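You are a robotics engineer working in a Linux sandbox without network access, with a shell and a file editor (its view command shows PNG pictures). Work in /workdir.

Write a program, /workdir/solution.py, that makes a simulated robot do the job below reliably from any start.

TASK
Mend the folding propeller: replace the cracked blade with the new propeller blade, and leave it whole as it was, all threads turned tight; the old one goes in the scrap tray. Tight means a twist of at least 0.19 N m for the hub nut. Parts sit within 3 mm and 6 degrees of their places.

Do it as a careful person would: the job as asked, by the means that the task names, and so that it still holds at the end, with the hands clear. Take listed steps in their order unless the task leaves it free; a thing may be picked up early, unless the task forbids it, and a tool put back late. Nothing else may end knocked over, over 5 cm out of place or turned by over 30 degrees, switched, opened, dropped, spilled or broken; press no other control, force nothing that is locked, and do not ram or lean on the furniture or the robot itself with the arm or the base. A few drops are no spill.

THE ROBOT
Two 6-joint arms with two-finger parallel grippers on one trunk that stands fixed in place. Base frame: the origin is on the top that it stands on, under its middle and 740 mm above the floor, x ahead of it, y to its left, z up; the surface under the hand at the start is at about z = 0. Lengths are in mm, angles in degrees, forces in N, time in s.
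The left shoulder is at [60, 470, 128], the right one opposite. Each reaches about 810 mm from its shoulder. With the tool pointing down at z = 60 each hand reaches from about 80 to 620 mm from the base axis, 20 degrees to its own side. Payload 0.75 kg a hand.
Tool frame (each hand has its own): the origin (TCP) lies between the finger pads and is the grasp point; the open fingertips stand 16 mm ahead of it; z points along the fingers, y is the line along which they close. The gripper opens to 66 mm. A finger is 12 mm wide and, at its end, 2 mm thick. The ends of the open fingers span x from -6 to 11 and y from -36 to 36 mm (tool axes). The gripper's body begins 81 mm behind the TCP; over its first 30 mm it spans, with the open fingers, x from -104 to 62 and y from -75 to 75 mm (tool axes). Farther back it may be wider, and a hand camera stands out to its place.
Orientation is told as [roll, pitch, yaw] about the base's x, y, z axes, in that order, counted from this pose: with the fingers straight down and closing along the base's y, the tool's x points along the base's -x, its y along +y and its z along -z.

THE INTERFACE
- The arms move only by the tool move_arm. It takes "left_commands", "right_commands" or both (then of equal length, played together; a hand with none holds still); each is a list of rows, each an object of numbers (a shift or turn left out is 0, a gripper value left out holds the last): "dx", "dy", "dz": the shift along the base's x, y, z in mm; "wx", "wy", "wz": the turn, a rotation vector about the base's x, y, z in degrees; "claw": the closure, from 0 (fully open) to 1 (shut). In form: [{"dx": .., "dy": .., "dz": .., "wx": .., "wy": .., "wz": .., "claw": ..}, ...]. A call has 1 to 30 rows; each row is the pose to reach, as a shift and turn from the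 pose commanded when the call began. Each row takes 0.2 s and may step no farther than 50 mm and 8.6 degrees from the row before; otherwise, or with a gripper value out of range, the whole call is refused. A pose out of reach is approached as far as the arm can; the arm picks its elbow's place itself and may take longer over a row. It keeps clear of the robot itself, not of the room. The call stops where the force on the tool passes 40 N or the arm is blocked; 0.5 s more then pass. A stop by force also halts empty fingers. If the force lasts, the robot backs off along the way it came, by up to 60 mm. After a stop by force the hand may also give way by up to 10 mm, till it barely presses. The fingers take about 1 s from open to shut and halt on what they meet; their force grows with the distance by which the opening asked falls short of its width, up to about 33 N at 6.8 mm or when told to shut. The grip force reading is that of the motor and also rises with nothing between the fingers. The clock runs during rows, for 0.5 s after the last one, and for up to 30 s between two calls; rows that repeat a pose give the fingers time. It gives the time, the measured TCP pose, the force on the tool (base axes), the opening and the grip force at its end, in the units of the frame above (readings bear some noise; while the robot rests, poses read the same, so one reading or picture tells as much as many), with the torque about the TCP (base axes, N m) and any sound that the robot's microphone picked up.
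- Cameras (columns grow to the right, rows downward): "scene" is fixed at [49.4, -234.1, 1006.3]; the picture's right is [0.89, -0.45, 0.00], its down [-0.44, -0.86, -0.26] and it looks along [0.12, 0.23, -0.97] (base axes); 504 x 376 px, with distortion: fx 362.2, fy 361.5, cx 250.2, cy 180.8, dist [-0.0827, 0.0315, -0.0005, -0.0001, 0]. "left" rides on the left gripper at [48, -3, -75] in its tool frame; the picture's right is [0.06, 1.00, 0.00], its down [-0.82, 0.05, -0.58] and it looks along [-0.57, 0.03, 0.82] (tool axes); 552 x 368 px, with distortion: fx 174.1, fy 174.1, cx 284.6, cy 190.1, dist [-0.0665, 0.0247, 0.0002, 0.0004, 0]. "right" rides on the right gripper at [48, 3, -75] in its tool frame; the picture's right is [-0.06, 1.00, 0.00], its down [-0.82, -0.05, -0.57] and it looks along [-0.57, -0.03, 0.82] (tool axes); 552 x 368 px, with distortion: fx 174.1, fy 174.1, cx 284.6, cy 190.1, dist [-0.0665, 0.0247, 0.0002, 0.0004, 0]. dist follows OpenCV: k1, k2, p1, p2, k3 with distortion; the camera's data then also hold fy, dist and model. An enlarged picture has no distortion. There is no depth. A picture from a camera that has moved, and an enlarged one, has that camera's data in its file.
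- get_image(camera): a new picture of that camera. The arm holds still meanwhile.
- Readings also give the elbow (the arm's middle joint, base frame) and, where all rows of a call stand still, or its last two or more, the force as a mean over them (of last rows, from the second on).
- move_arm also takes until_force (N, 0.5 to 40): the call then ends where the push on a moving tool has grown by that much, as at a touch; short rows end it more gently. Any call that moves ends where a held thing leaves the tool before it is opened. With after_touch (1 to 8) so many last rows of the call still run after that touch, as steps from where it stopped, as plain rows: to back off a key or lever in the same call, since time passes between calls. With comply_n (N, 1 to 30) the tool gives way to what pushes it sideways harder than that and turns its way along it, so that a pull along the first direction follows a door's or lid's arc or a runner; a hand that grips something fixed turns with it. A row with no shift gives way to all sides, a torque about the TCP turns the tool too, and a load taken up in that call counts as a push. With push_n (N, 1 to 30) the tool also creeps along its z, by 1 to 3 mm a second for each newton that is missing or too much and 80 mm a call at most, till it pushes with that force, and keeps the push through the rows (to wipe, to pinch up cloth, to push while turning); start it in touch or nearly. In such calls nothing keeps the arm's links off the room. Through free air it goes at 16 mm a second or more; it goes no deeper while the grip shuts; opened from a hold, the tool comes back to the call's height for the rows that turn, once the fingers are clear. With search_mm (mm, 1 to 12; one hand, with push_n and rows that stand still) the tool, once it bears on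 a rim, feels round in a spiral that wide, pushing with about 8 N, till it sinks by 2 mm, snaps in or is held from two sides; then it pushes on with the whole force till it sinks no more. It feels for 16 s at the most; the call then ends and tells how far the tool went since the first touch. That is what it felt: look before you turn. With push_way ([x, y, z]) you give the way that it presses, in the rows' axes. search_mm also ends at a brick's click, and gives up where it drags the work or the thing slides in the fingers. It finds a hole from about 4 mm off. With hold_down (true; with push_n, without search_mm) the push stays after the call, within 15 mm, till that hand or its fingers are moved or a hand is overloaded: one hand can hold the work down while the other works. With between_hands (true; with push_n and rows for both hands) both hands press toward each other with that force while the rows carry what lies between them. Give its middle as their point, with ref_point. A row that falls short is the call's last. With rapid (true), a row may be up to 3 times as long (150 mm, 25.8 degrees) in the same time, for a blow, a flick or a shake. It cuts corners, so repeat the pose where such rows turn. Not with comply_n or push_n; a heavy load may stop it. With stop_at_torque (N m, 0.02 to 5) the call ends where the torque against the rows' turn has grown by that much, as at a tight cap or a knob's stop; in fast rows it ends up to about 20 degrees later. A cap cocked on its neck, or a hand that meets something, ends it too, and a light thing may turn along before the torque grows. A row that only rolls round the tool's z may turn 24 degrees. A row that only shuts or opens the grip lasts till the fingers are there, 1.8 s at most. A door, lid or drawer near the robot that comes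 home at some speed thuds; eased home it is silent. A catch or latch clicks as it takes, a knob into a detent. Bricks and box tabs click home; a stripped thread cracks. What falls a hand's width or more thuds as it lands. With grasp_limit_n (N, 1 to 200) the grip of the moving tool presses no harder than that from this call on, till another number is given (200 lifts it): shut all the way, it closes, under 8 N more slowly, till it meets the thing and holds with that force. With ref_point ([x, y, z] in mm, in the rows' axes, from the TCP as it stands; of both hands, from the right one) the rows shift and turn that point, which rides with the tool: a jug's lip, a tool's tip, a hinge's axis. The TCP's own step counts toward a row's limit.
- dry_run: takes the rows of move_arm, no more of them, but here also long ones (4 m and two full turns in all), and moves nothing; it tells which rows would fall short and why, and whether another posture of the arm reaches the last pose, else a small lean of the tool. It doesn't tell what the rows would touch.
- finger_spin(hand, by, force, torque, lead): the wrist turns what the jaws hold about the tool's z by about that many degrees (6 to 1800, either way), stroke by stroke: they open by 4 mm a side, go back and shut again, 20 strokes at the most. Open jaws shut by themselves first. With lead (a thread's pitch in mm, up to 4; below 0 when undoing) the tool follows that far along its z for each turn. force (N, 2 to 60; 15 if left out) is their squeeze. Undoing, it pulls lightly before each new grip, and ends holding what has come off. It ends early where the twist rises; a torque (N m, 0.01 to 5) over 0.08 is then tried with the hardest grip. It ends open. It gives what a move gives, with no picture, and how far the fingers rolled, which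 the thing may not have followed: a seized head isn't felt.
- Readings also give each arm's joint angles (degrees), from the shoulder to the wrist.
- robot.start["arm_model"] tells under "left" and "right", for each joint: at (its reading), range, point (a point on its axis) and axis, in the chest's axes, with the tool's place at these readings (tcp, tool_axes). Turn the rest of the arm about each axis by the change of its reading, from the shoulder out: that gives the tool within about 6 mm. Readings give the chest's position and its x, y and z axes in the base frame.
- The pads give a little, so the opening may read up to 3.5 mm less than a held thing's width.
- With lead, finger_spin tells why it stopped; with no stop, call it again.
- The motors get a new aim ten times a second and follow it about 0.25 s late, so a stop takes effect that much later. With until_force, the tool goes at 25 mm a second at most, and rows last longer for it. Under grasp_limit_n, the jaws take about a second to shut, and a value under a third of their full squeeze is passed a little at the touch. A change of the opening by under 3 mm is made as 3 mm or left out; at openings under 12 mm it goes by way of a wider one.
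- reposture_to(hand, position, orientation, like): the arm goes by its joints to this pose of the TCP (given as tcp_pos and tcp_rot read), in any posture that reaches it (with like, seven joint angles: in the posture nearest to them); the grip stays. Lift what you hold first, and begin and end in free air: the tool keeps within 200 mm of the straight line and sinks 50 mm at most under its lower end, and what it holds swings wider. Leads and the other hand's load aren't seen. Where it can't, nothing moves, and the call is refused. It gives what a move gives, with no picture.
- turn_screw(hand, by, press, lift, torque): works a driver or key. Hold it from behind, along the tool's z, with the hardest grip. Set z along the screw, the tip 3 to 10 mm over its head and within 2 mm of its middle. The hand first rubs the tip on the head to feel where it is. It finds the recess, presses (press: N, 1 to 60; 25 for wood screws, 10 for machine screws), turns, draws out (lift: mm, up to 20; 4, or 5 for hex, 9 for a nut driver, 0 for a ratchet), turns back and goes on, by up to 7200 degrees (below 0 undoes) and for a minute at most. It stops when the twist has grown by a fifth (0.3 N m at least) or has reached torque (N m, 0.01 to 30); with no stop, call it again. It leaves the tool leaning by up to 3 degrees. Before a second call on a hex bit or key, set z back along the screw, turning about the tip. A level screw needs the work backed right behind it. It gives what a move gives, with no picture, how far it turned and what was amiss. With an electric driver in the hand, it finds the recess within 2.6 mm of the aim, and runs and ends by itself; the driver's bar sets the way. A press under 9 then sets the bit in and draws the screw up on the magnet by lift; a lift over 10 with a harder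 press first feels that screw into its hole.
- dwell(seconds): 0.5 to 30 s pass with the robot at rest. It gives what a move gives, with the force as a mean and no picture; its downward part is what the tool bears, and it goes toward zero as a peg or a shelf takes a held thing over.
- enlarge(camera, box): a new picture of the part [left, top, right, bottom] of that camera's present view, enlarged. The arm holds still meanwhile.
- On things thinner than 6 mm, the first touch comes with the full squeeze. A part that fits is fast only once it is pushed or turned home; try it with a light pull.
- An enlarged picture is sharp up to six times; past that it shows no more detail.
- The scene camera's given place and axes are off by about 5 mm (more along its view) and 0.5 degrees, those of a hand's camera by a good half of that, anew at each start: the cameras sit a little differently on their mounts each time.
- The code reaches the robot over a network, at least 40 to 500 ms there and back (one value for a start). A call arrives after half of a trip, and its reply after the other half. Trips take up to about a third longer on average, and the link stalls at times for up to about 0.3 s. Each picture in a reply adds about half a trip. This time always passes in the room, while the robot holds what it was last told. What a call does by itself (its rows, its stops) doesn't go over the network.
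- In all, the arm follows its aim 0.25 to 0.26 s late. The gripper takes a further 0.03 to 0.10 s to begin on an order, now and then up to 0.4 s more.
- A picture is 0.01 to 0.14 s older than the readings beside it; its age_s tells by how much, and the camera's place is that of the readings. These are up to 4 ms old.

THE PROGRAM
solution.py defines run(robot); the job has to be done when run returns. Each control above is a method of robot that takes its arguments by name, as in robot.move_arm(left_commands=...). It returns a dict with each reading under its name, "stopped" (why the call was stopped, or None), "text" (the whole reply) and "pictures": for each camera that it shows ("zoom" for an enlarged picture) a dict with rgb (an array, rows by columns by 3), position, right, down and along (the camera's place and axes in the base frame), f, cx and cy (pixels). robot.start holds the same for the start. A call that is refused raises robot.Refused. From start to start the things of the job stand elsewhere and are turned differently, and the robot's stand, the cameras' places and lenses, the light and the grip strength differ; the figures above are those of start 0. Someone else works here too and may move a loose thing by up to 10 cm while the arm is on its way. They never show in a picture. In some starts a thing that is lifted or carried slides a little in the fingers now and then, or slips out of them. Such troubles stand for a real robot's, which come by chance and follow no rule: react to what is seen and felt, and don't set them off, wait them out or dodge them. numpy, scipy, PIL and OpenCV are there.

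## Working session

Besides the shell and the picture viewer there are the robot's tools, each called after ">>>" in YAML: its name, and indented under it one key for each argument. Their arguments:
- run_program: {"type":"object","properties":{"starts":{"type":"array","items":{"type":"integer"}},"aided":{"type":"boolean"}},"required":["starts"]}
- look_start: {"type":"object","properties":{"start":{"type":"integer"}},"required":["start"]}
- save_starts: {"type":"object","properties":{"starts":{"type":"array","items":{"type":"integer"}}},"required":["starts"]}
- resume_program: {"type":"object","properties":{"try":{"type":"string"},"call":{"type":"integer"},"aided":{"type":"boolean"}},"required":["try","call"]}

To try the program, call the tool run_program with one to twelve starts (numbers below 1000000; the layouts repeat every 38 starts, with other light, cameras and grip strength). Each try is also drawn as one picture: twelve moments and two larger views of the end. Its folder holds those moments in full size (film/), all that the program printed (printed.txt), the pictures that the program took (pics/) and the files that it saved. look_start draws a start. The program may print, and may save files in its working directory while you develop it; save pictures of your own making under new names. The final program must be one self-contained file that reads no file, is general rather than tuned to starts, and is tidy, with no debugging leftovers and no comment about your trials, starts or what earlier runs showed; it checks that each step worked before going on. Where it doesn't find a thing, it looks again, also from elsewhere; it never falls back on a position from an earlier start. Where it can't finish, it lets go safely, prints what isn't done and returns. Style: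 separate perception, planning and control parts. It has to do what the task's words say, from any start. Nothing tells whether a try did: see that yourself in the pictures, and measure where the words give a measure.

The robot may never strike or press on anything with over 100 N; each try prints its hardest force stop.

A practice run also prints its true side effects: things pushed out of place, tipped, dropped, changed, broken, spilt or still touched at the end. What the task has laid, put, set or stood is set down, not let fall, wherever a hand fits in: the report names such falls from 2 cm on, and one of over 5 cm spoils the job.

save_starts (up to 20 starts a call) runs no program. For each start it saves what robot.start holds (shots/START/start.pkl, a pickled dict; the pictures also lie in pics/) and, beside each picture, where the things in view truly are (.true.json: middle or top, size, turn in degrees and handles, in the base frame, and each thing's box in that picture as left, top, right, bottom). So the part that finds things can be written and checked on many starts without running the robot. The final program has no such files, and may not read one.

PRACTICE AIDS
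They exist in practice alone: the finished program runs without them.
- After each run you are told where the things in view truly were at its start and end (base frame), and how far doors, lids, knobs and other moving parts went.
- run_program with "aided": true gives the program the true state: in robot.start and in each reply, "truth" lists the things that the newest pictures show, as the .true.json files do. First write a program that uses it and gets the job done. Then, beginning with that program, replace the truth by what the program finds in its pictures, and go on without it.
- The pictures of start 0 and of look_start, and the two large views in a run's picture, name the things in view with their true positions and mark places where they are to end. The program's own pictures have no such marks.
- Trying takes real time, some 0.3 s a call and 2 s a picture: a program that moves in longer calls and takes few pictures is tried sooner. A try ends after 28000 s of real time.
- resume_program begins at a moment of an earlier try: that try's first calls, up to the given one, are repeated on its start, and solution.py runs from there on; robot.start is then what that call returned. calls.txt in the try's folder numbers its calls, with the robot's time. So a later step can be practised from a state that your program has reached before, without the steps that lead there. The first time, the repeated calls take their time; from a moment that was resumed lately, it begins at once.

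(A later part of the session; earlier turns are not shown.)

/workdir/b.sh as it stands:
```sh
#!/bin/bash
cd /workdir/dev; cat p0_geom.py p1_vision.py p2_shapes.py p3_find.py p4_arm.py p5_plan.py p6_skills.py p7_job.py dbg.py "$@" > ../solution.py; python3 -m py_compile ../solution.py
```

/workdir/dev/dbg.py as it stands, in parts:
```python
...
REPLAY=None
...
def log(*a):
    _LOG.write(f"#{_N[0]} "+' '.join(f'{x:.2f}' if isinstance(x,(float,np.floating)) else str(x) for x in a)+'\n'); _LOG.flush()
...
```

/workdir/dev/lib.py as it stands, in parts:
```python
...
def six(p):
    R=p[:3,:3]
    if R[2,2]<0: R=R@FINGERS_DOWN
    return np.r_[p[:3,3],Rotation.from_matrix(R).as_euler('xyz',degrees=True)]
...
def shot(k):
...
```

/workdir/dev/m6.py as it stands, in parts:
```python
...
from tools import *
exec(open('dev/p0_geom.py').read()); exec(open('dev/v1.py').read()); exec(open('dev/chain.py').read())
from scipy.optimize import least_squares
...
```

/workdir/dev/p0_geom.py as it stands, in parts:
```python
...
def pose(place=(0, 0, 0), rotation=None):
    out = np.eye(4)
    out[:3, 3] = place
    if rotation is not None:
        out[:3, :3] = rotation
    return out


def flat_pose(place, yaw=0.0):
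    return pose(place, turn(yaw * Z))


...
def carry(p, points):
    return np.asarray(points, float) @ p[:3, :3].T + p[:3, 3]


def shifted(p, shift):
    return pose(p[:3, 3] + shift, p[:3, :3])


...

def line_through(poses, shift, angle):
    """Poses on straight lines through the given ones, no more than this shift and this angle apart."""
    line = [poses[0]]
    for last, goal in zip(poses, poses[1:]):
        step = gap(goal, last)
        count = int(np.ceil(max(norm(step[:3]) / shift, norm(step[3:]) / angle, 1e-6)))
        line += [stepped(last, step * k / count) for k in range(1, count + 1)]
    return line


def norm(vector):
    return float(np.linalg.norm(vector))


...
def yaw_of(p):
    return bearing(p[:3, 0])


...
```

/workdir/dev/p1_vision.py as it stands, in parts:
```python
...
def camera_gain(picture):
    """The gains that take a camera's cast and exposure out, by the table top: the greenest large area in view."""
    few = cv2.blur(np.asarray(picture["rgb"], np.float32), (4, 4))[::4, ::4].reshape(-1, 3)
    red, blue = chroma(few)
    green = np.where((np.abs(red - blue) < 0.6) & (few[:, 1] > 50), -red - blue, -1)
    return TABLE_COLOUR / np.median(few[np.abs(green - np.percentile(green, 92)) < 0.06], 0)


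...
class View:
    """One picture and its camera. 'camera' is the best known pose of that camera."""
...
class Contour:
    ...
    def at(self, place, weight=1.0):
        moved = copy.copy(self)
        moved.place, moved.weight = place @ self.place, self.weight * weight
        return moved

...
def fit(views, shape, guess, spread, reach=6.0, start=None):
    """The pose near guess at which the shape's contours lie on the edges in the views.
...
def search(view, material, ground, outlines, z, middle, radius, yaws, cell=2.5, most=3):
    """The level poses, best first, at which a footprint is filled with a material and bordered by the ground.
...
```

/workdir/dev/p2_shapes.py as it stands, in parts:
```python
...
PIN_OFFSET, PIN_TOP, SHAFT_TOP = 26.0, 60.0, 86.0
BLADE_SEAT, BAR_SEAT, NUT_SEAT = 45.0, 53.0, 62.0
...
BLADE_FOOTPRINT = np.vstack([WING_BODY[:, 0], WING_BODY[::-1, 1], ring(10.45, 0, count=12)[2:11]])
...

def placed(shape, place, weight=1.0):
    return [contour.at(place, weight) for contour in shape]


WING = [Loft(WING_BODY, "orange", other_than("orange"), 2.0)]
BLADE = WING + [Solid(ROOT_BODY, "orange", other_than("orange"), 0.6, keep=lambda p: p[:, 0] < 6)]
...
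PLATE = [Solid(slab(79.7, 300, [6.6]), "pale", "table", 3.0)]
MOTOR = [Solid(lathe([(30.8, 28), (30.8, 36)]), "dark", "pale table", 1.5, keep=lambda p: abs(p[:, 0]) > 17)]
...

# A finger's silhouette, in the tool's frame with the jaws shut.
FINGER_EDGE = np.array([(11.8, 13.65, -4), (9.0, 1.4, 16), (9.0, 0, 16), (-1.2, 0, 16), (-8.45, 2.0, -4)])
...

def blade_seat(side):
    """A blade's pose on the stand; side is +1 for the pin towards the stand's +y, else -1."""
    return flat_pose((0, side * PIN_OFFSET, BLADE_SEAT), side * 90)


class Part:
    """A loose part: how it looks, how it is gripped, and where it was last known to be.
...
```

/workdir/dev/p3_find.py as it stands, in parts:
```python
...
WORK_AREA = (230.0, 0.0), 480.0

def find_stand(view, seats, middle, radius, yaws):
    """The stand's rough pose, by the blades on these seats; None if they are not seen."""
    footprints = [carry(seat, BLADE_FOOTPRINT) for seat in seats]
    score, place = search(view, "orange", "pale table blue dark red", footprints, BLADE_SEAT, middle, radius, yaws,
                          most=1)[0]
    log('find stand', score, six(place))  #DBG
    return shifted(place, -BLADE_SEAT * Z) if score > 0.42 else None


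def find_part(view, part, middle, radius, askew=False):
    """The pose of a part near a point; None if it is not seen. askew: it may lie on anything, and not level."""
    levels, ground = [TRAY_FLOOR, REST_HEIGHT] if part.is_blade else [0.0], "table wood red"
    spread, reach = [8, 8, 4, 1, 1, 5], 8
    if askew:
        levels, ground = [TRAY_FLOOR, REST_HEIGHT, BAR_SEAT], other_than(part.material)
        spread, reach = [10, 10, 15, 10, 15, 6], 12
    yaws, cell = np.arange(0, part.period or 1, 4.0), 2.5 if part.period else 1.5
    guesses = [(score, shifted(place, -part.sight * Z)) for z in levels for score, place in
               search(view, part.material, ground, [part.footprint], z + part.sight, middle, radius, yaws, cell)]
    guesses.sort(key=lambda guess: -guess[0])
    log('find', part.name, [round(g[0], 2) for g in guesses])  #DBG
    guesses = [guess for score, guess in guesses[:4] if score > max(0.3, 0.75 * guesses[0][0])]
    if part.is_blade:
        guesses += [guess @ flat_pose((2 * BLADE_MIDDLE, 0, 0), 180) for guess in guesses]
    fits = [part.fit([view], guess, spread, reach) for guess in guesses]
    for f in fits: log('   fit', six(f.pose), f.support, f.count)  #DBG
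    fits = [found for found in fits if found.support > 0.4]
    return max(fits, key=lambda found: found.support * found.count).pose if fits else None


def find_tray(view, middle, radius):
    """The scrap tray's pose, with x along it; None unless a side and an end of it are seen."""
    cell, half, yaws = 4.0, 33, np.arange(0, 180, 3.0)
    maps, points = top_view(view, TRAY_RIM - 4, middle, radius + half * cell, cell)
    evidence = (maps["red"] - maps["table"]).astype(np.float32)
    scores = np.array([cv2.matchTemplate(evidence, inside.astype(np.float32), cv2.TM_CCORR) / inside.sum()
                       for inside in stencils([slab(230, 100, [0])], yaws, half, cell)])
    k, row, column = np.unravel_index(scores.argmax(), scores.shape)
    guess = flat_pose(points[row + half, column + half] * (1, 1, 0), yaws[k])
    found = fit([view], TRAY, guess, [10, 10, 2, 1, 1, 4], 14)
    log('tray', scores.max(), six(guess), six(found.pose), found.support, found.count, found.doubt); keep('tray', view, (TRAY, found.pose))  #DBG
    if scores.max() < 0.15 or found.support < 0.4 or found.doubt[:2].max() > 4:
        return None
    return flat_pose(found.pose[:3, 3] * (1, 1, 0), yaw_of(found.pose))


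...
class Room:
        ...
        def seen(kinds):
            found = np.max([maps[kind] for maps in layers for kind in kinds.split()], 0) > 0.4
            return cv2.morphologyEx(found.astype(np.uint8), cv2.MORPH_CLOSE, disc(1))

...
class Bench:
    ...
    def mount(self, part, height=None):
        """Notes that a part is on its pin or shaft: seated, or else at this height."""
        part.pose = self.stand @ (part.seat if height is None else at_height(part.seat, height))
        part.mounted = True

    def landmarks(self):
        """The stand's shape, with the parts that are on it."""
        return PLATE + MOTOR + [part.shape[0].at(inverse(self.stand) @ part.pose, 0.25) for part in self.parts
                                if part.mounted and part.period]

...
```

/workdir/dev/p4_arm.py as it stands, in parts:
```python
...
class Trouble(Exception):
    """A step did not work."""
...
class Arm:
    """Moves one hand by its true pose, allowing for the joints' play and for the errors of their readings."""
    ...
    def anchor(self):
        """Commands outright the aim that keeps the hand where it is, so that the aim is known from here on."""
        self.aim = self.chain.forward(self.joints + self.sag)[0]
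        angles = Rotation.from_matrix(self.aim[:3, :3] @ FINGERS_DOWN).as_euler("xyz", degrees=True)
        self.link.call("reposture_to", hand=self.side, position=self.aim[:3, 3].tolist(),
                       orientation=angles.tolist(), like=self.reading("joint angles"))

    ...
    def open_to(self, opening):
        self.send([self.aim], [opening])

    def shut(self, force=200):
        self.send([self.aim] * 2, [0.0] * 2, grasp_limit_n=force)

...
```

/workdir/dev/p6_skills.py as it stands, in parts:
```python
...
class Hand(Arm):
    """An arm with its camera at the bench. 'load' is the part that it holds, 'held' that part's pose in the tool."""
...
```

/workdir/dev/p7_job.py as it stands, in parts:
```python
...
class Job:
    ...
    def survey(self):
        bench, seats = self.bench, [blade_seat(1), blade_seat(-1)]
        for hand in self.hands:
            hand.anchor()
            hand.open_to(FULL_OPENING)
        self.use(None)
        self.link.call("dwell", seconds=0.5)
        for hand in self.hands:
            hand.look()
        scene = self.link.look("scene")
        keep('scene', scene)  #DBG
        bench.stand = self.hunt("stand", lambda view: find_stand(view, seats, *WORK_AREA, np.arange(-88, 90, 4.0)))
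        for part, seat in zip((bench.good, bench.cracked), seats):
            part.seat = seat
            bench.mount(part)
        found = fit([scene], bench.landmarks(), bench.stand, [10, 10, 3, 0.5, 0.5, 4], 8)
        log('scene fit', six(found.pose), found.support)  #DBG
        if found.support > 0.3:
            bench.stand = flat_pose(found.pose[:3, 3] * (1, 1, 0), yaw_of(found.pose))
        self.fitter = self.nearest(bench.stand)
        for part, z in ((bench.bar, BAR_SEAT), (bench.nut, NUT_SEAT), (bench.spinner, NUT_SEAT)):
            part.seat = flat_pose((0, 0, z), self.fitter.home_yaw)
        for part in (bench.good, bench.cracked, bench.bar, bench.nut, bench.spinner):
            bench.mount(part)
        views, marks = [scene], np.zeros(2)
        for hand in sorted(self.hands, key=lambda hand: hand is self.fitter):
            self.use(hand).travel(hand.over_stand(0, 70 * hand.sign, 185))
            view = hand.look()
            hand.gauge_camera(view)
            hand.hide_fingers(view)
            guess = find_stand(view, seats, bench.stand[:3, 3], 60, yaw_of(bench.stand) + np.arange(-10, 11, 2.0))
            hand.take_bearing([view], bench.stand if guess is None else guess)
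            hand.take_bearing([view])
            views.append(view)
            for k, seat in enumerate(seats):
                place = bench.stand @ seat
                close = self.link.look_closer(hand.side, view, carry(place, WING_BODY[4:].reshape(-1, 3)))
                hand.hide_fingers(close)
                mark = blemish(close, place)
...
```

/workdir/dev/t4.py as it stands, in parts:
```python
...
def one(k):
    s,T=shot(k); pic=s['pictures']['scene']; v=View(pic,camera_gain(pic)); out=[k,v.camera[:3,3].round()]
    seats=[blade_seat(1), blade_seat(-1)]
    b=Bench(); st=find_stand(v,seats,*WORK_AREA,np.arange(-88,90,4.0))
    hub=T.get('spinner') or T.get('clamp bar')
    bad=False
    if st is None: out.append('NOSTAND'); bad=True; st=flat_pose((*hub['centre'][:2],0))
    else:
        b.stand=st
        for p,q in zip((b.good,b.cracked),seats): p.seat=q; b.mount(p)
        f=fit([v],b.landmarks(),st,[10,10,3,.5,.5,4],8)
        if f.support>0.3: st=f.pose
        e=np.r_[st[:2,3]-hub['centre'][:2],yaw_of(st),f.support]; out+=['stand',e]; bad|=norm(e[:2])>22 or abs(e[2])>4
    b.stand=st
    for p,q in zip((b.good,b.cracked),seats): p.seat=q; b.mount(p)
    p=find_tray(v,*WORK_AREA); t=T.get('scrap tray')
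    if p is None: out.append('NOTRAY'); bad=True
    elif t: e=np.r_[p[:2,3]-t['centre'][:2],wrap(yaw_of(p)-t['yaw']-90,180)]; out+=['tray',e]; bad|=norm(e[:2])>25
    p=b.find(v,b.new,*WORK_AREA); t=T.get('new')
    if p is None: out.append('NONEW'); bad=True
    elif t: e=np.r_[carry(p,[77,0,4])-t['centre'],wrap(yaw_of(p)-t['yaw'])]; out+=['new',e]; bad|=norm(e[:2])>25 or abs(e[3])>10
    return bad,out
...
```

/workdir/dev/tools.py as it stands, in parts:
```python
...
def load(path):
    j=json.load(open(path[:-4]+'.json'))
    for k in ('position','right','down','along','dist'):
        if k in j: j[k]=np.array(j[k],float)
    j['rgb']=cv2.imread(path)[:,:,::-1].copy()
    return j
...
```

```bash
cd /workdir; cat > dev/t5.py <<'E'
exec(open('/workdir/dev/lib.py').read())
from multiprocessing import Pool
cv2.setNumThreads(1)
def rec(D,n):
    R=pickle.load(open(f'/workdir/runs/{D}/rec.pkl','rb'))
    un=lambda v:{**v,'rgb':cv2.imdecode(np.frombuffer(v['rgb'],np.uint8),1)}
    (k,v),=R[n][2]['pictures'].items()
    hub=[t for t in R[0][2]['truth'] if t['name'] in('spinner','clamp bar') and 'centre' in t]
    return View(un(v),camera_gain(un(R[0][2]['pictures'][k]))),hub[0]['centre'] if hub else None
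seats=[blade_seat(1), blade_seat(-1)]
def cands(view,wide):
    footprints = [carry(seat, BLADE_FOOTPRINT) for seat in seats]
    out=[]
    shape=PLATE+MOTOR+[WING[0].at(s,0.25) for s in seats]
    for score,place in search(view, "orange", "pale table blue dark red", footprints, BLADE_SEAT,*WORK_AREA,np.arange(-88,90,4.0),most=3):
        g=shifted(place,-BLADE_SEAT*Z)
        f=fit([view],shape,g,[15,15,15,4,4,4] if wide else [15,15,3,.5,.5,4],14)
        fp=fit([view],PLATE,f.pose,[.1]*6,1); fm=fit([view],MOTOR,f.pose,[.1]*6,1);
        out.append(f'{score:.2f} {six(g)[[0,1,5]]} -> {six(f.pose)[[0,1,5]]} s{f.support:.2f} n{f.count} plate {fp.support:.2f} {fp.count} motor {fm.support:.2f} {fm.count}')
    return out
def one(a):
    if isinstance(a,int):
        s,T=shot(a); pic=s['pictures']['scene']; v=View(pic,camera_gain(pic)); hub=(T.get('spinner') or T.get('clamp bar'))['centre']; wide=False
    else: v,hub=rec(*a); wide=a[1]!=11
    return f'{a} {hub} cam {v.camera[:3,3].round()}\n   '+'\n   '.join(cands(v,wide))
if __name__=='__main__':
    A=[('026_start76',11),('026_start76',13),('026_start51',11),('026_start51',13),('026_start65',11),('026_start18',11),('026_start58',11),('022_start1',11),('022_start2',11),8,51,65,76,0,1,2]
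    with Pool(2) as P:
        for r in P.imap(one,A): print(r)
E
time python3 dev/t5.py
```

```text
('026_start76', 11) [215.0, -50.0, 57.0] cam [-15. 606. 786.]
   0.41 [220. -50.   0.] -> [220.45 -50.85   0.12] s0.52 n412 plate 0.78 198 motor 0.18 40
   0.39 [220. 160.   0.] -> [220.1  157.01   0.07] s0.23 n181 plate 0.22 56 motor 0.00 0
   0.22 [220.  90.  -4.] -> [221.12  89.79  -0.45] s0.20 n159 plate 0.40 100 motor 0.18 41
('026_start76', 13) [215.0, -50.0, 57.0] cam [200. 195. 306.]
   0.45 [230.  197.5  -4. ] -> [229.41 182.87  -3.76] s0.31 n184 plate 0.32 59 motor 0.00 0
   0.37 [215.  -12.5  -4. ] -> [215.65 -27.27  -3.89] s0.51 n405 plate 0.85 214 motor 0.10 23
   0.23 [222.5 127.5  -4. ] -> [224.92 116.94  -3.68] s0.19 n139 plate 0.43 104 motor 0.11 24
('026_start51', 11) [165.0, 0.0, 57.0] cam [-363.  620.  419.]
   0.36 [177.5  -7.5   0. ] -> [178.99  -6.44  -0.8 ] s0.35 n278 plate 0.49 125 motor 0.10 23
   0.30 [340.  292.5  84. ] -> [341.41 290.49  83.14] s0.14 n110 plate 0.00 0 motor 0.00 0
   0.27 [177.5 205.    0. ] -> [178.07 201.47   1.04] s0.13 n106 plate 0.13 32 motor 0.02 4
('026_start51', 13) [165.0, 0.0, 57.0] cam [196. 197. 307.]
   0.52 [190.  10.   0.] -> [192.68   7.44  -1.68] s0.64 n503 plate 0.88 222 motor 0.25 55
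   0.47 [200. 230.  -4.] -> [197.92 217.86  -1.71] s0.33 n175 plate 0.37 59 motor 0.00 0
   0.24 [187.5 160.    4. ] -> [196.21 155.14  -1.42] s0.19 n127 plate 0.50 101 motor 0.07 15
('026_start65', 11) [215.0, 50.0, 57.0] cam [  9. 638. 896.]
   0.64 [210.   57.5   0. ] -> [211.55  54.37  -0.24] s0.69 n544 plate 0.85 216 motor 0.33 73
   0.43 [210.  272.5   0. ] -> [211.65 266.45   0.01] s0.25 n195 plate 0.23 59 motor 0.00 0
   0.32 [167.5 377.5 -84. ] -> [164.1  382.84 -85.47] s0.18 n144 plate 0.00 0 motor 0.00 0
('026_start18', 11) [215.0, 100.0, 57.0] cam [-136.  176. 1093.]
   0.77 [215. 100.   0.] -> [213.89 102.73   0.2 ] s0.69 n540 plate 0.78 198 motor 0.27 57
   0.39 [ 215. -115.    0.] -> [ 214.4  -111.43   -0.56] s0.22 n171 plate 0.22 56 motor 0.00 0
   0.39 [215. 315.   0.] -> [214.18 309.84   0.31] s0.24 n186 plate 0.23 59 motor 0.00 0
('026_start58', 11) [215.0, 50.0, 57.0] cam [-859. -806. 1200.]
   0.67 [207.5  50.    0. ] -> [207.11  53.68   0.19] s0.54 n423 plate 0.43 110 motor 0.09 20
   0.38 [ 202.5 -150.    -4. ] -> [ 203.03 -148.32   -2.74] s0.21 n165 plate 0.14 36 motor 0.00 0
   0.32 [187.5 247.5  12. ] -> [196.8  245.36   6.41] s0.18 n142 plate 0.15 39 motor 0.00 0
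('022_start1', 11) [165.0, 0.0, 57.0] cam [-284. -396.  823.]
   0.76 [160.  -5.   0.] -> [156.87  -7.19   0.13] s0.57 n450 plate 0.51 129 motor 0.10 23
   0.40 [160.  197.5   0. ] -> [157.1  199.31   0.65] s0.20 n161 plate 0.15 37 motor 0.00 0
   0.40 [ 152.5 -210.    -4. ] -> [ 156.67 -211.62   -0.83] s0.21 n161 plate 0.14 36 motor 0.00 0
('022_start2', 11) [165.0, 0.0, 57.0] cam [-240. -249. 1331.]
   0.75 [160.   17.5   0. ] -> [159.13  16.68   0.3 ] s0.70 n547 plate 0.81 205 motor 0.24 52
   0.39 [ 160. -195.    0.] -> [ 159.71 -192.73   -0.26] s0.24 n185 plate 0.22 56 motor 0.00 0
   0.39 [157.5 227.5   0. ] -> [157.81 228.6    0.82] s0.24 n191 plate 0.22 56 motor 0.00 0
8 [115.0, 0.0, 85.0] cam [-250.  703.  680.]
   0.39 [107.5 205.    0. ] -> [108.78 206.36   0.16] s0.18 n140 plate 0.16 41 motor 0.00 0
   0.37 [107.5  -7.5   0. ] -> [107.85  -3.17  -0.55] s0.40 n313 plate 0.50 127 motor 0.21 47
   0.31 [ -7.5 272.5 -68. ] -> [-14.47 281.91 -73.29] s0.17 n131 plate 0.00 0 motor 0.00 0
51 [165.0, 0.0, 85.0] cam [-363.  620.  419.]
   0.35 [177.5  -7.5   0. ] -> [179.02  -6.78  -0.9 ] s0.34 n272 plate 0.49 125 motor 0.12 26
   0.28 [345. 290.  84.] -> [342.08 290.79  83.2 ] s0.14 n113 plate 0.00 0 motor 0.00 0
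   0.27 [177.5 205.    0. ] -> [179.53 200.25   0.23] s0.13 n102 plate 0.12 30 motor 0.02 4
65 [215.0, 50.0, 85.0] cam [  9. 638. 896.]
   0.35 [210.  50.   0.] -> [211.23  55.65  -0.17] s0.45 n357 plate 0.60 152 motor 0.29 64
   0.29 [170. 380. -84.] -> [178.82 378.84 -82.21] s0.12 n93 plate 0.00 0 motor 0.02 5
   0.24 [232.5 267.5  -8. ] -> [228.29 268.98  -6.41] s0.07 n55 plate 0.02 6 motor 0.00 0
76 [215.0, -50.0, 85.0] cam [-15. 606. 786.]
   0.36 [220.  162.5   0. ] -> [219.15 155.92   0.59] s0.18 n140 plate 0.13 32 motor 0.00 0
   0.34 [220. -50.   0.] -> [220.49 -50.91   0.21] s0.41 n323 plate 0.63 160 motor 0.18 40
   0.23 [220.   92.5  -4. ] -> [221.42  91.02  -0.7 ] s0.16 n123 plate 0.27 68 motor 0.15 33
0 [215.0, -50.0, 85.0] cam [  49. -234. 1006.]
   0.80 [215.  -57.5   0. ] -> [216.35 -58.39  -0.03] s0.75 n594 plate 0.87 220 motor 0.32 70
   0.41 [ 215. -270.    0.] -> [ 215.73 -269.74   -0.24] s0.25 n196 plate 0.24 61 motor 0.00 0
   0.40 [207.5 160.    4. ] -> [214.96 154.3    0.72] s0.25 n200 plate 0.23 58 motor 0.00 0
1 [165.0, 0.0, 85.0] cam [-284. -396.  823.]
   0.77 [157.5  -5.    0. ] -> [156.75  -7.09   0.13] s0.57 n450 plate 0.51 130 motor 0.10 22
   0.40 [ 157.5 -207.5    0. ] -> [ 157.35 -211.06   -0.45] s0.20 n154 plate 0.15 37 motor 0.00 0
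   0.40 [160.  197.5   0. ] -> [157.25 199.1    0.5 ] s0.21 n164 plate 0.16 40 motor 0.00 0
2 [165.0, 0.0, 85.0] cam [-240. -249. 1331.]
   0.75 [160.   17.5   0. ] -> [159.17  16.58   0.29] s0.69 n542 plate 0.81 204 motor 0.25 54
   0.39 [ 160. -195.    0.] -> [ 159.92 -192.42   -0.15] s0.23 n182 plate 0.22 56 motor 0.00 0
   0.38 [157.5 225.    0. ] -> [157.61 228.3    0.94] s0.23 n184 plate 0.23 57 motor 0.00 0
real	0m11.723s
user	0m22.122s
sys	0m0.529s
```

```bash
cd /workdir; python3 - <<'E'
import re
def sub(f,a,b):
    s=open(f).read(); assert s.count(a)==1,(f,a,s.count(a)); open(f,'w').write(s.replace(a,b))
sub('dev/p0_geom.py','''def line_through(''','''def on_table(p):
    return flat_pose((p[0, 3], p[1, 3], 0), yaw_of(p))


def line_through(''')
sub('dev/p2_shapes.py','''def blade_seat(side):
    """A blade's pose on the stand; side is +1 for the pin towards the stand's +y, else -1."""
    return flat_pose((0, side * PIN_OFFSET, BLADE_SEAT), side * 90)


''','')
sub('dev/p2_shapes.py','''# A finger's silhouette''','''BLADE_SEATS = [flat_pose((0, side * PIN_OFFSET, BLADE_SEAT), side * 90) for side in (1, -1)]
STAND = PLATE + MOTOR + [WING[0].at(seat, 0.25) for seat in BLADE_SEATS]

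# A finger's silhouette''')
sub('dev/p2_shapes.py','''def placed(shape, place, weight=1.0):
    return [contour.at(place, weight) for contour in shape]


''','')
s=open('dev/p3_find.py').read()
a=s.index('def find_stand'); b=s.index('def find_part')
s=s[:a]+'''def find_stand(view, middle, radius, yaws):
    """The stand's pose, found by the blades on it and borne out by its own edges; None if it is not seen."""
    footprints = [carry(seat, BLADE_FOOTPRINT) for seat in BLADE_SEATS]
    guesses = search(view, "orange", "pale table blue dark red", footprints, BLADE_SEAT, middle, radius, yaws)
    found = max((fit([view], STAND, on_table(guess), [15, 15, 3, 1, 1, 4], 14) for _, guess in guesses),
                key=lambda found: found.count)
    log('find stand', [round(g[0], 2) for g in guesses], six(found.pose), found.support, found.count)  #DBG
    return on_table(found.pose) if found.count > 240 else None


'''+s[b:]
s=s.replace("return flat_pose(found.pose[:3, 3] * (1, 1, 0), yaw_of(found.pose))","return on_table(found.pose)")
s=s.replace("guess = flat_pose(points[row + half, column + half] * (1, 1, 0), yaws[k])","guess = on_table(flat_pose(points[row + half, column + half], yaws[k]))")
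open('dev/p3_find.py','w').write(s)
f='dev/p7_job.py'
sub(f,"bench, seats = self.bench, [blade_seat(1), blade_seat(-1)]","bench, seats = self.bench, BLADE_SEATS")
sub(f,"find_stand(view, seats, *WORK_AREA,","find_stand(view, *WORK_AREA,")
sub(f,'''        for part, seat in zip((bench.good, bench.cracked), seats):
            part.seat = seat
            bench.mount(part)
        found = fit([scene], bench.landmarks(), bench.stand, [10, 10, 3, 0.5, 0.5, 4], 8)
        log('scene fit', six(found.pose), found.support)  #DBG
        if found.support > 0.3:
            bench.stand = flat_pose(found.pose[:3, 3] * (1, 1, 0), yaw_of(found.pose))
''','''        bench.good.seat, bench.cracked.seat = seats
''')
sub(f,"find_stand(view, seats, bench.stand","find_stand(view, bench.stand")
s=open('dev/t4.py').read()
s=s.replace("seats=[blade_seat(1), blade_seat(-1)]","seats=BLADE_SEATS").replace("find_stand(v,seats,","find_stand(v,")
s=s.replace("        if f.support>0.3: st=f.pose\n","").replace("Pool(8)","Pool(2)")
open('dev/t4.py','w').write(s)
E
grep -n "placed(\|blade_seat" dev/p*.py; ./b.sh; time python3 dev/t4.py
```

```text
BAD 2 [-240. -249. 1331.] stand [-5.65 16.79  0.46  0.69] tray [-3.6  17.99  0.43] new [  -1.68   26.98  -20.99 -179.27]
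BAD 6 [ -96. -234. 1078.] stand [ 0.26  3.12 -0.12  0.73] tray [ 1.33  6.41 -0.83] new [  1.57  10.53 -19.77 178.61]
BAD 26 [ -572. -1204.  1008.] stand [-12.18  17.6    0.08   0.54] tray [-14.09  19.48   0.32] new [-25.13  19.09  -0.39 174.32]
BAD 35 [-334. -502.  800.] stand [-2.63 13.76  0.86  0.57] tray [ 5.28 15.21  0.17] new [ 13.39  40.86 -13.75  -0.99]
BAD 39 [-328. -573.  618.] stand [ 0.13 10.9   0.62  0.56] tray [ 5.86 13.52  1.41] new [ -6.21  14.13  -4.94 179.63]
BAD 41 [-391. -478.  628.] stand [ -4.79 -12.1    0.47   0.55] tray [ 1.72 -7.48 -0.26] new [ 49.23   7.57 -20.18  15.76]
BAD 42 [-484. -779. 1002.] stand [-0.12  7.36  0.51  0.57] tray [3.05 6.15 0.23] new [-12.01   5.78   1.71 177.78]
BAD 43 [-199.   96. 1010.] stand [-15.16  -2.59  -0.7    0.63] NOTRAY new [-9.83 -2.96 -1.3  -1.07]
BAD 47 [ -429. -1141.  1209.] stand [0.11 0.03 0.47 0.55] tray [2.69 1.74 1.41] new [ -6.21   0.72   3.62 177.4 ]
BAD 51 [-363.  620.  419.] stand [15.12 -8.08 -1.1   0.35] tray [ 15.88 -11.2   -0.78] new [ 32.98 -14.43 -10.63   0.75]
BAD 58 [-859. -806. 1200.] stand [-7.3   4.74  0.31  0.54] tray [-6.    3.25  0.54] new [ -50.58    4.01  -23.29 -172.18]
BAD 63 [-599. -548.  915.] stand [20.97  2.19  0.24  0.54] tray [24.44  3.38 -0.39] new [ -12.59   -3.71  -22.54 -169.73]
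BAD 66 [-120.  -60. 1107.] stand [ 7.25 17.84 -0.02  0.65] tray [ 5.46 19.99 -0.28] new [ 14.24  26.75 -16.14  -1.14]
BAD 75 [ -19.  143. 1081.] stand [ 4.25 -4.42  0.85  0.72] NOTRAY new [-0.26 -3.64  0.91  1.22]
BAD 83 [ 25. 566. 902.] stand [8.62 5.23 0.15 0.52] tray [12.37 -1.35 -0.05] NONEW
BAD 87 [-167. -203. 1018.] stand [-10.79   2.91   0.2    0.69] tray [-9.37  5.29  0.06] new [ -6.22  13.27 -21.16 178.83]
100
real	3m51.787s
user	7m11.942s
sys	0m8.485s
```

```bash
cd /workdir; grep -l "STOPPED" runs/*/log.txt | tr '\n' ' '; echo; grep -h "STOPPED" runs/0{18,19,20,21,22,26}*/log.txt | cut -c1-170 | head -40; ls runs/026_start41; cat runs/026_start41/printed.txt | tail -20
```

```text
runs/009_start3/log.txt runs/010_start3/log.txt runs/011_start3/log.txt runs/012_start3/log.txt runs/013_start3/log.txt runs/014_start3/log.txt runs/015_start3/log.txt runs/021_start0/log.txt runs/021_start2/log.txt runs/021_start9/log.txt 
#182 STOPPED move_arm stopped in row 6 (left hand): the held thing left the tool; the commanded pose is now the measured one
#145 STOPPED move_arm stopped in row 4 (right hand): the held thing left the tool; the commanded pose is now the measured one
#181 STOPPED move_arm stopped in row 4 (right hand): the force on the tool passed its limit at 46 N (the readings are from after the
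#192 STOPPED move_arm stopped in row 3 (right hand): the force on the tool passed its limit at 49 N (the readings are from after the
#203 STOPPED move_arm stopped in row 3 (right hand): the force on the tool passed its limit at 48 N (the readings are from after the
#214 STOPPED move_arm stopped in row 3 (right hand): the force on the tool passed its limit at 51 N (the readings are from after the
#463 STOPPED move_arm stopped in row 6 (left hand): the force on the tool passed its limit at 40 N (the readings are from after the 
calls.txt
film
film.png
log.txt
pics
printed.txt
rec.pkl
room.png
solution.py
v010_scene.pkl
v010_scene.png
v014_bearing.pkl
v014_bearing.png
v014_mount.pkl
v014_mount.png
v015_wing0.pkl
v015_wing0.png
v016_wing1.pkl
v016_wing1.png
v020_bearing.pkl
v020_bearing.png
v020_mount.pkl
v020_mount.png
v021_wing0.pkl
v021_wing0.png
v022_wing1.pkl
v022_wing1.png
v025_bearing.pkl
v025_bearing.png
v028_bearing.pkl
v028_bearing.png
v039_bearing.pkl
v039_bearing.png
v039_load.pkl
v039_load.png
v042_load.pkl
v042_load.png
v051_bearing.pkl
v051_bearing.png
v054_bearing.pkl
v054_bearing.png
v054_seat.pkl
v054_seat.png
v058_bearing.pkl
v058_bearing.png
v058_seat.pkl
v058_seat.png
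v062_bearing.pkl
v062_bearing.png
v062_seat.pkl
v062_seat.png
v066_bearing.pkl
v066_bearing.png
v066_seat.pkl
v066_seat.png
v070_bearing.pkl
v070_bearing.png
v070_seat.pkl
v070_seat.png
v074_bearing.pkl
v074_bearing.png
v074_seat.pkl
v074_seat.png
v078_bearing.pkl
v078_bearing.png
v078_seat.pkl
v078_seat.png
v082_bearing.pkl
v082_bearing.png
v082_seat.pkl
v082_seat.png
v086_bearing.pkl
v086_bearing.png
v086_seat.pkl
v086_seat.png
v090_bearing.pkl
v090_bearing.png
v090_seat.pkl
v090_seat.png
v095_bearing.pkl
v095_bearing.png
v095_load.pkl
v095_load.png
v098_load.pkl
v098_load.png
v106_bearing.pkl
v106_bearing.png
v109_bearing.pkl
v109_bearing.png
v116_bearing.pkl
v116_bearing.png
v116_load.pkl
v116_load.png
v119_load.pkl
v119_load.png
v126_tray.pkl
v126_tray.png
v129_bearing.pkl
v129_bearing.png
v132_bearing.pkl
v132_bearing.png
v143_bearing.pkl
v143_bearing.png
v143_load.pkl
v143_load.png
v145_tray.pkl
v145_tray.png
v148_load.pkl
v148_load.png
v156_intray.pkl
v156_intray.png
v156_tray.pkl
v156_tray.png
v158_find.pkl
v158_find.png
v161_find.pkl
v161_find.png
v164_find.pkl
v164_find.png
v168_close.pkl
v168_close.png
v175_load.pkl
v175_load.png
v178_bearing.pkl
v178_bearing.png
v178_load.pkl
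v178_load.png
v181_bearing.pkl
v181_bearing.png
v181_load.pkl
v181_load.png
v184_bearing.pkl
v184_bearing.png
v184_load.pkl
v184_load.png
v193_bearing.pkl
v193_bearing.png
v193_load.pkl
v193_load.png
v196_bearing.pkl
v196_bearing.png
v196_load.pkl
v196_load.png
v202_bearing.pkl
v202_bearing.png
v202_seat.pkl
v202_seat.png
v205_find.pkl
v205_find.png
v209_close.pkl
v209_close.png
v216_load.pkl
v216_load.png
v219_bearing.pkl
v219_bearing.png
v219_load.pkl
v219_load.png
v222_bearing.pkl
v222_bearing.png
v222_load.pkl
v222_load.png
v226_bearing.pkl
v226_bearing.png
v226_load.pkl
v226_load.png
v229_bearing.pkl
v229_bearing.png
v229_load.pkl
v229_load.png
v235_bearing.pkl
v235_bearing.png
v235_seat.pkl
v235_seat.png
v238_find.pkl
v238_find.png
v242_close.pkl
v242_close.png
v251_load.pkl
v251_load.png
v254_bearing.pkl
v254_bearing.png
v254_load.pkl
v254_load.png
v257_bearing.pkl
v257_bearing.png
v257_load.pkl
v257_load.png
v266_bearing.pkl
v266_bearing.png
v266_load.pkl
v266_load.png
v274_bearing.pkl
v274_bearing.png
v274_load.pkl
v274_load.png
v282_bearing.pkl
v282_bearing.png
v282_load.pkl
v282_load.png
v285_bearing.pkl
v285_bearing.png
v285_load.pkl
v285_load.png
v291_bearing.pkl
v291_bearing.png
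v291_seat.pkl
v291_seat.png
v295_bearing.pkl
v295_bearing.png
v298_bearing.pkl
v298_bearing.png
v298_seat.pkl
v298_seat.png
v302_bearing.pkl
v302_bearing.png
v302_seat.pkl
v302_seat.png
v306_bearing.pkl
v306_bearing.png
v306_seat.pkl
v306_seat.png
v310_bearing.pkl
v310_bearing.png
v310_seat.pkl
v310_seat.png
v314_bearing.pkl
v314_bearing.png
v314_seat.pkl
v314_seat.png
v318_bearing.pkl
v318_bearing.png
v318_seat.pkl
v318_seat.png
v322_bearing.pkl
v322_bearing.png
v322_seat.pkl
v322_seat.png
v326_bearing.pkl
v326_bearing.png
v326_seat.pkl
v326_seat.png
v330_bearing.pkl
v330_bearing.png
v330_seat.pkl
v330_seat.png
v347_bearing.pkl
v347_bearing.png
v347_seat.pkl
v347_seat.png
v365_bearing.pkl
v365_bearing.png
v365_seat.pkl
v365_seat.png
v368_find.pkl
v368_find.png
v371_find.pkl
v371_find.png
v375_close.pkl
v375_close.png
v384_load.pkl
v384_load.png
v387_bearing.pkl
v387_bearing.png
v387_load.pkl
v387_load.png
v390_bearing.pkl
v390_bearing.png
v390_load.pkl
v390_load.png
v393_bearing.pkl
v393_bearing.png
v393_load.pkl
v393_load.png
v402_bearing.pkl
v402_bearing.png
v402_load.pkl
v402_load.png
v410_bearing.pkl
v410_bearing.png
v410_load.pkl
v410_load.png
v418_bearing.pkl
v418_bearing.png
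v418_load.pkl
v418_load.png
v426_bearing.pkl
v426_bearing.png
v426_load.pkl
v426_load.png
v429_bearing.pkl
v429_bearing.png
v429_load.pkl
v429_load.png
v436_bearing.pkl
v436_bearing.png
v436_seat.pkl
v436_seat.png
The propeller is mended.
```

```bash
cd /workdir; grep -A22 "STOPPED" runs/021_start0/log.txt | cut -c1-150 | head -40; echo; grep -A16 "STOPPED" runs/021_start2/log.txt | cut -c1-150 | head -20; cat runs/021_start0/printed.txt runs/021_start2/printed.txt
```

```text
#182 STOPPED move_arm stopped in row 6 (left hand): the held thing left the tool; the commanded pose is now the measured one
#182 heard: thud
#183 TROUBLE the left arm was stopped: stopped in row 6 (left hand): the held thing left the tool; the commanded pose is now the measured one 272.40
#183    truth propeller blade [159.0, 281.0, 28.0] 30.00 0
#183    truth propeller blade [215.0, 53.0, 49.0] 90.00 0
#183    truth clamp bar [127.0, -133.0, 5.0] -90.00 0
#183    truth hub nut [306.0, -48.0, 8.0] -110.00 0
#183    truth spinner [125.0, -51.0, 23.0] -90.00 0
#183    truth cracked blade [170.0, -272.0, 8.0] 175.00 0
#183    truth blade rest [173.0, 292.0, 12.0] -53.00 0
#183    truth field case [570.0, -480.0, 38.0] -90.00 0
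#183    truth scrap tray [170.0, -275.0, 14.0] -95.00 0
#183    truth parts bin [550.0, 290.0, 30.0] -90.00 0
#189 find new blade [0.94, 0.92, 0.92, 0.91, 0.52, 0.47]
#189    fit [100.4  233.35  26.03   0.02  -0.71  30.84] 0.98 257
#189    fit [100.03 233.04  24.81  -0.01  -1.49  30.89] 0.99 258
#189    fit [ 227.77  311.99   26.53    0.55   -0.04 -147.56] 0.37 97
#189    fit [ 224.71  307.23   16.16   -0.22   -0.8  -149.06] 0.31 80
#189    fit [ 227.87  311.7    26.28    0.51   -0.05 -147.78] 0.36 95
#189    fit [ 231.48  309.88   12.25   -0.01   -0.91 -149.11] 0.33 85
#189    fit [100.39 233.35  26.03   0.04  -0.71  30.84] 0.98 257
#189    fit [100.02 233.02  24.76  -0.    -1.51  30.89] 0.99 258
#189 grip new blade left [ 16.76   0.    17.93   0.   -15.     0.  ] 3.68

#145 STOPPED move_arm stopped in row 4 (right hand): the held thing left the tool; the commanded pose is now the measured one
#146 TROUBLE the right arm was stopped: stopped in row 4 (right hand): the held thing left the tool; the commanded pose is now the measured one 246.40
#146    truth propeller blade [115.0, 266.0, 28.0] 25.00 0
#146    truth propeller blade [165.0, 103.0, 49.0] 90.00 0
#146    truth clamp bar [71.0, 114.0, 5.0] -90.00 0
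#146    truth hub nut [260.0, 79.0, 8.0] 25.00 0
#146    truth spinner [257.0, 2.0, 23.0] -90.00 0
#146    truth cracked blade [165.0, -99.0, 54.0] -90.00 7
#146    truth scrap tray [143.0, -276.0, 14.0] -93.00 0
#146    truth parts bin [500.0, 510.0, 30.0] -90.00 0
#146    truth copper link [-70.0, -200.0, 8.0] -90.00 0
#146    truth parts bin [500.0, 340.0, 30.0] -90.00 0
#146    truth blade rest [113.0, 265.0, 12.0] -65.00 0
#146    truth leaflet [516.0, -18.0, 133.0] -99.00 0
#152 tray 0.92 [ 138. -260.    0.    0.    0.  174.] [ 139.51 -258.04   -3.91    0.     -2.11  177.23] 0.95 224 [0.74 0.48 1.85 0.92 0.79 0.22]
#155 bearing [-0.13  2.5  -0.68 -0.06  0.02  0.04] 0.95 405 [0.07 0.15 0.29 0.19 0.15 0.06]
#157 bearing [-0.75  0.32 -0.35 -0.17 -0.17 -0.01] 0.93 643 [0.05 0.11 0.13 0.17 0.08 0.04]
--
#181 STOPPED move_arm stopped in row 4 (right hand): the force on the tool passed its limit at 46 N (the readings are from after the
#182 TROUBLE the right arm was stopped: stopped in row 4 (right hand): the force on the tool passed its limit at 46 N (the readings are from after the
Could not fit the new blade: the left arm was stopped: stopped in row 6 (left hand): the held thing left the tool; the commanded pose is now the measured one.
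The propeller is mended.
Could not put the cracked blade in the scrap tray: the right arm was stopped: stopped in row 4 (right hand): the held thing left the tool; the commanded pose is now the measured one.
Could not put the cracked blade in the scrap tray: the right arm was stopped: stopped in row 4 (right hand): the force on the tool passed its limit at 46 N (the readings are from after the stop); the commanded pose is now the measured one.
Could not put the cracked blade in the scrap tray: the right arm was stopped: stopped in row 3 (right hand): the force on the tool passed its limit at 49 N (the readings are from after the stop); the commanded pose is now the measured one.
Could not put the cracked blade in the scrap tray: the right arm was stopped: stopped in row 3 (right hand): the force on the tool passed its limit at 48 N (the readings are from after the stop); the commanded pose is now the measured one.
Could not put the cracked blade in the scrap tray: the right arm was stopped: stopped in row 3 (right hand): the force on the tool passed its limit at 51 N (the readings are from after the stop); the commanded pose is now the measured one.
Not done: put the cracked blade in the scrap tray; fit the new blade; fit the clamp bar; start the hub nut; turn the hub nut tight; press the spinner on.
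```

```bash
cd /workdir; cat > dev/drop.py <<'E'

# dev hook: lets a part go in mid air, to practise recovery.  (part, nth time held, 'lift'|'carry', fraction)
DROPS={
 20:[('spinner',1,'lift',1),('clamp bar',2,'carry',0.5)],
 21:[('spinner',1,'carry',0.5),('new blade',1,'carry',0.2)],
 22:[('hub nut',1,'lift',1),('spinner',2,'carry',0.5)],
 23:[('hub nut',1,'carry',0.5),('new blade',1,'carry',0.6)],
 24:[('clamp bar',1,'lift',1),('hub nut',2,'carry',0.5)],
 25:[('clamp bar',1,'carry',0.5),('new blade',1,'carry',0.9)],
 26:[('cracked blade',1,'lift',1),('clamp bar',2,'carry',0.85)],
 27:[('cracked blade',1,'carry',0.5),('hub nut',2,'carry',0.85)],
 29:[('cracked blade',1,'carry',0.2),('spinner',2,'carry',0.85)],
 30:[('spinner',1,'carry',0.25),('hub nut',2,'carry',0.3)],
 31:[('hub nut',1,'carry',0.25),('clamp bar',2,'carry',0.3)],
 32:[('clamp bar',1,'carry',0.25),('spinner',2,'carry',0.3)],
}
_D=[]; _HELD={}; _MODE=[None]
def _which(robot):
    for k in DROPS:
        s=pickle.load(open(f'/workdir/shots/{k}/start.pkl','rb'))
        if norm(np.array(s['pictures']['scene']['position'])-robot.start['pictures']['scene']['position'])<1: return k
_close,_lift,_travel,_move=Hand.close_on,Hand.lift_off,Hand.travel,Arm.move
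def close_on(s,part):
    _close(s,part); _HELD[part.name]=_HELD.get(part.name,0)+1
def _due(s,mode):
    for d in _D:
        if s.load and d[0]==s.load.name and _HELD.get(d[0])==d[1] and d[2]==mode: return d
def _drop(s,d):
    _D.remove(d); log('DROP',d,six(s.load_pose)); w=s.load.width
    s.open_to(w+7); s.shut(); s.anchor(); raise Trouble('the held thing left the tool')
def lift_off(s):
    _MODE[0]='lift'
    try: _lift(s)
    finally: _MODE[0]=None
def travel(s,*a,**k):
    _MODE[0]='carry'
    try: _travel(s,*a,**k)
    finally: _MODE[0]=None
def move(s,*goals,**k):
    d=_due(s,_MODE[0])
    if not d: return _move(s,*goals,**k)
    L=line_through([s.pose,*goals],5,6); n=max(1,int(d[3]*(len(L)-1)))
    _move(s,*L[1:n+1][::-1][::4][::-1],**k); _drop(s,d)
Hand.close_on,Hand.lift_off,Hand.travel,Hand.move=close_on,lift_off,travel,move
_run2=run
def run(robot):
    k=_which(robot) if not REPLAY else int(REPLAY[0].split('start')[1]); _D.extend(DROPS.get(k,[])); log('drops',k,_D); _run2(robot)
E
./b.sh drop.py; rm -f runs/0{0,1}*/v*.pkl; df -h . | tail -1
```

```text
/dev/vda        252G   12G   71G  14% /
```

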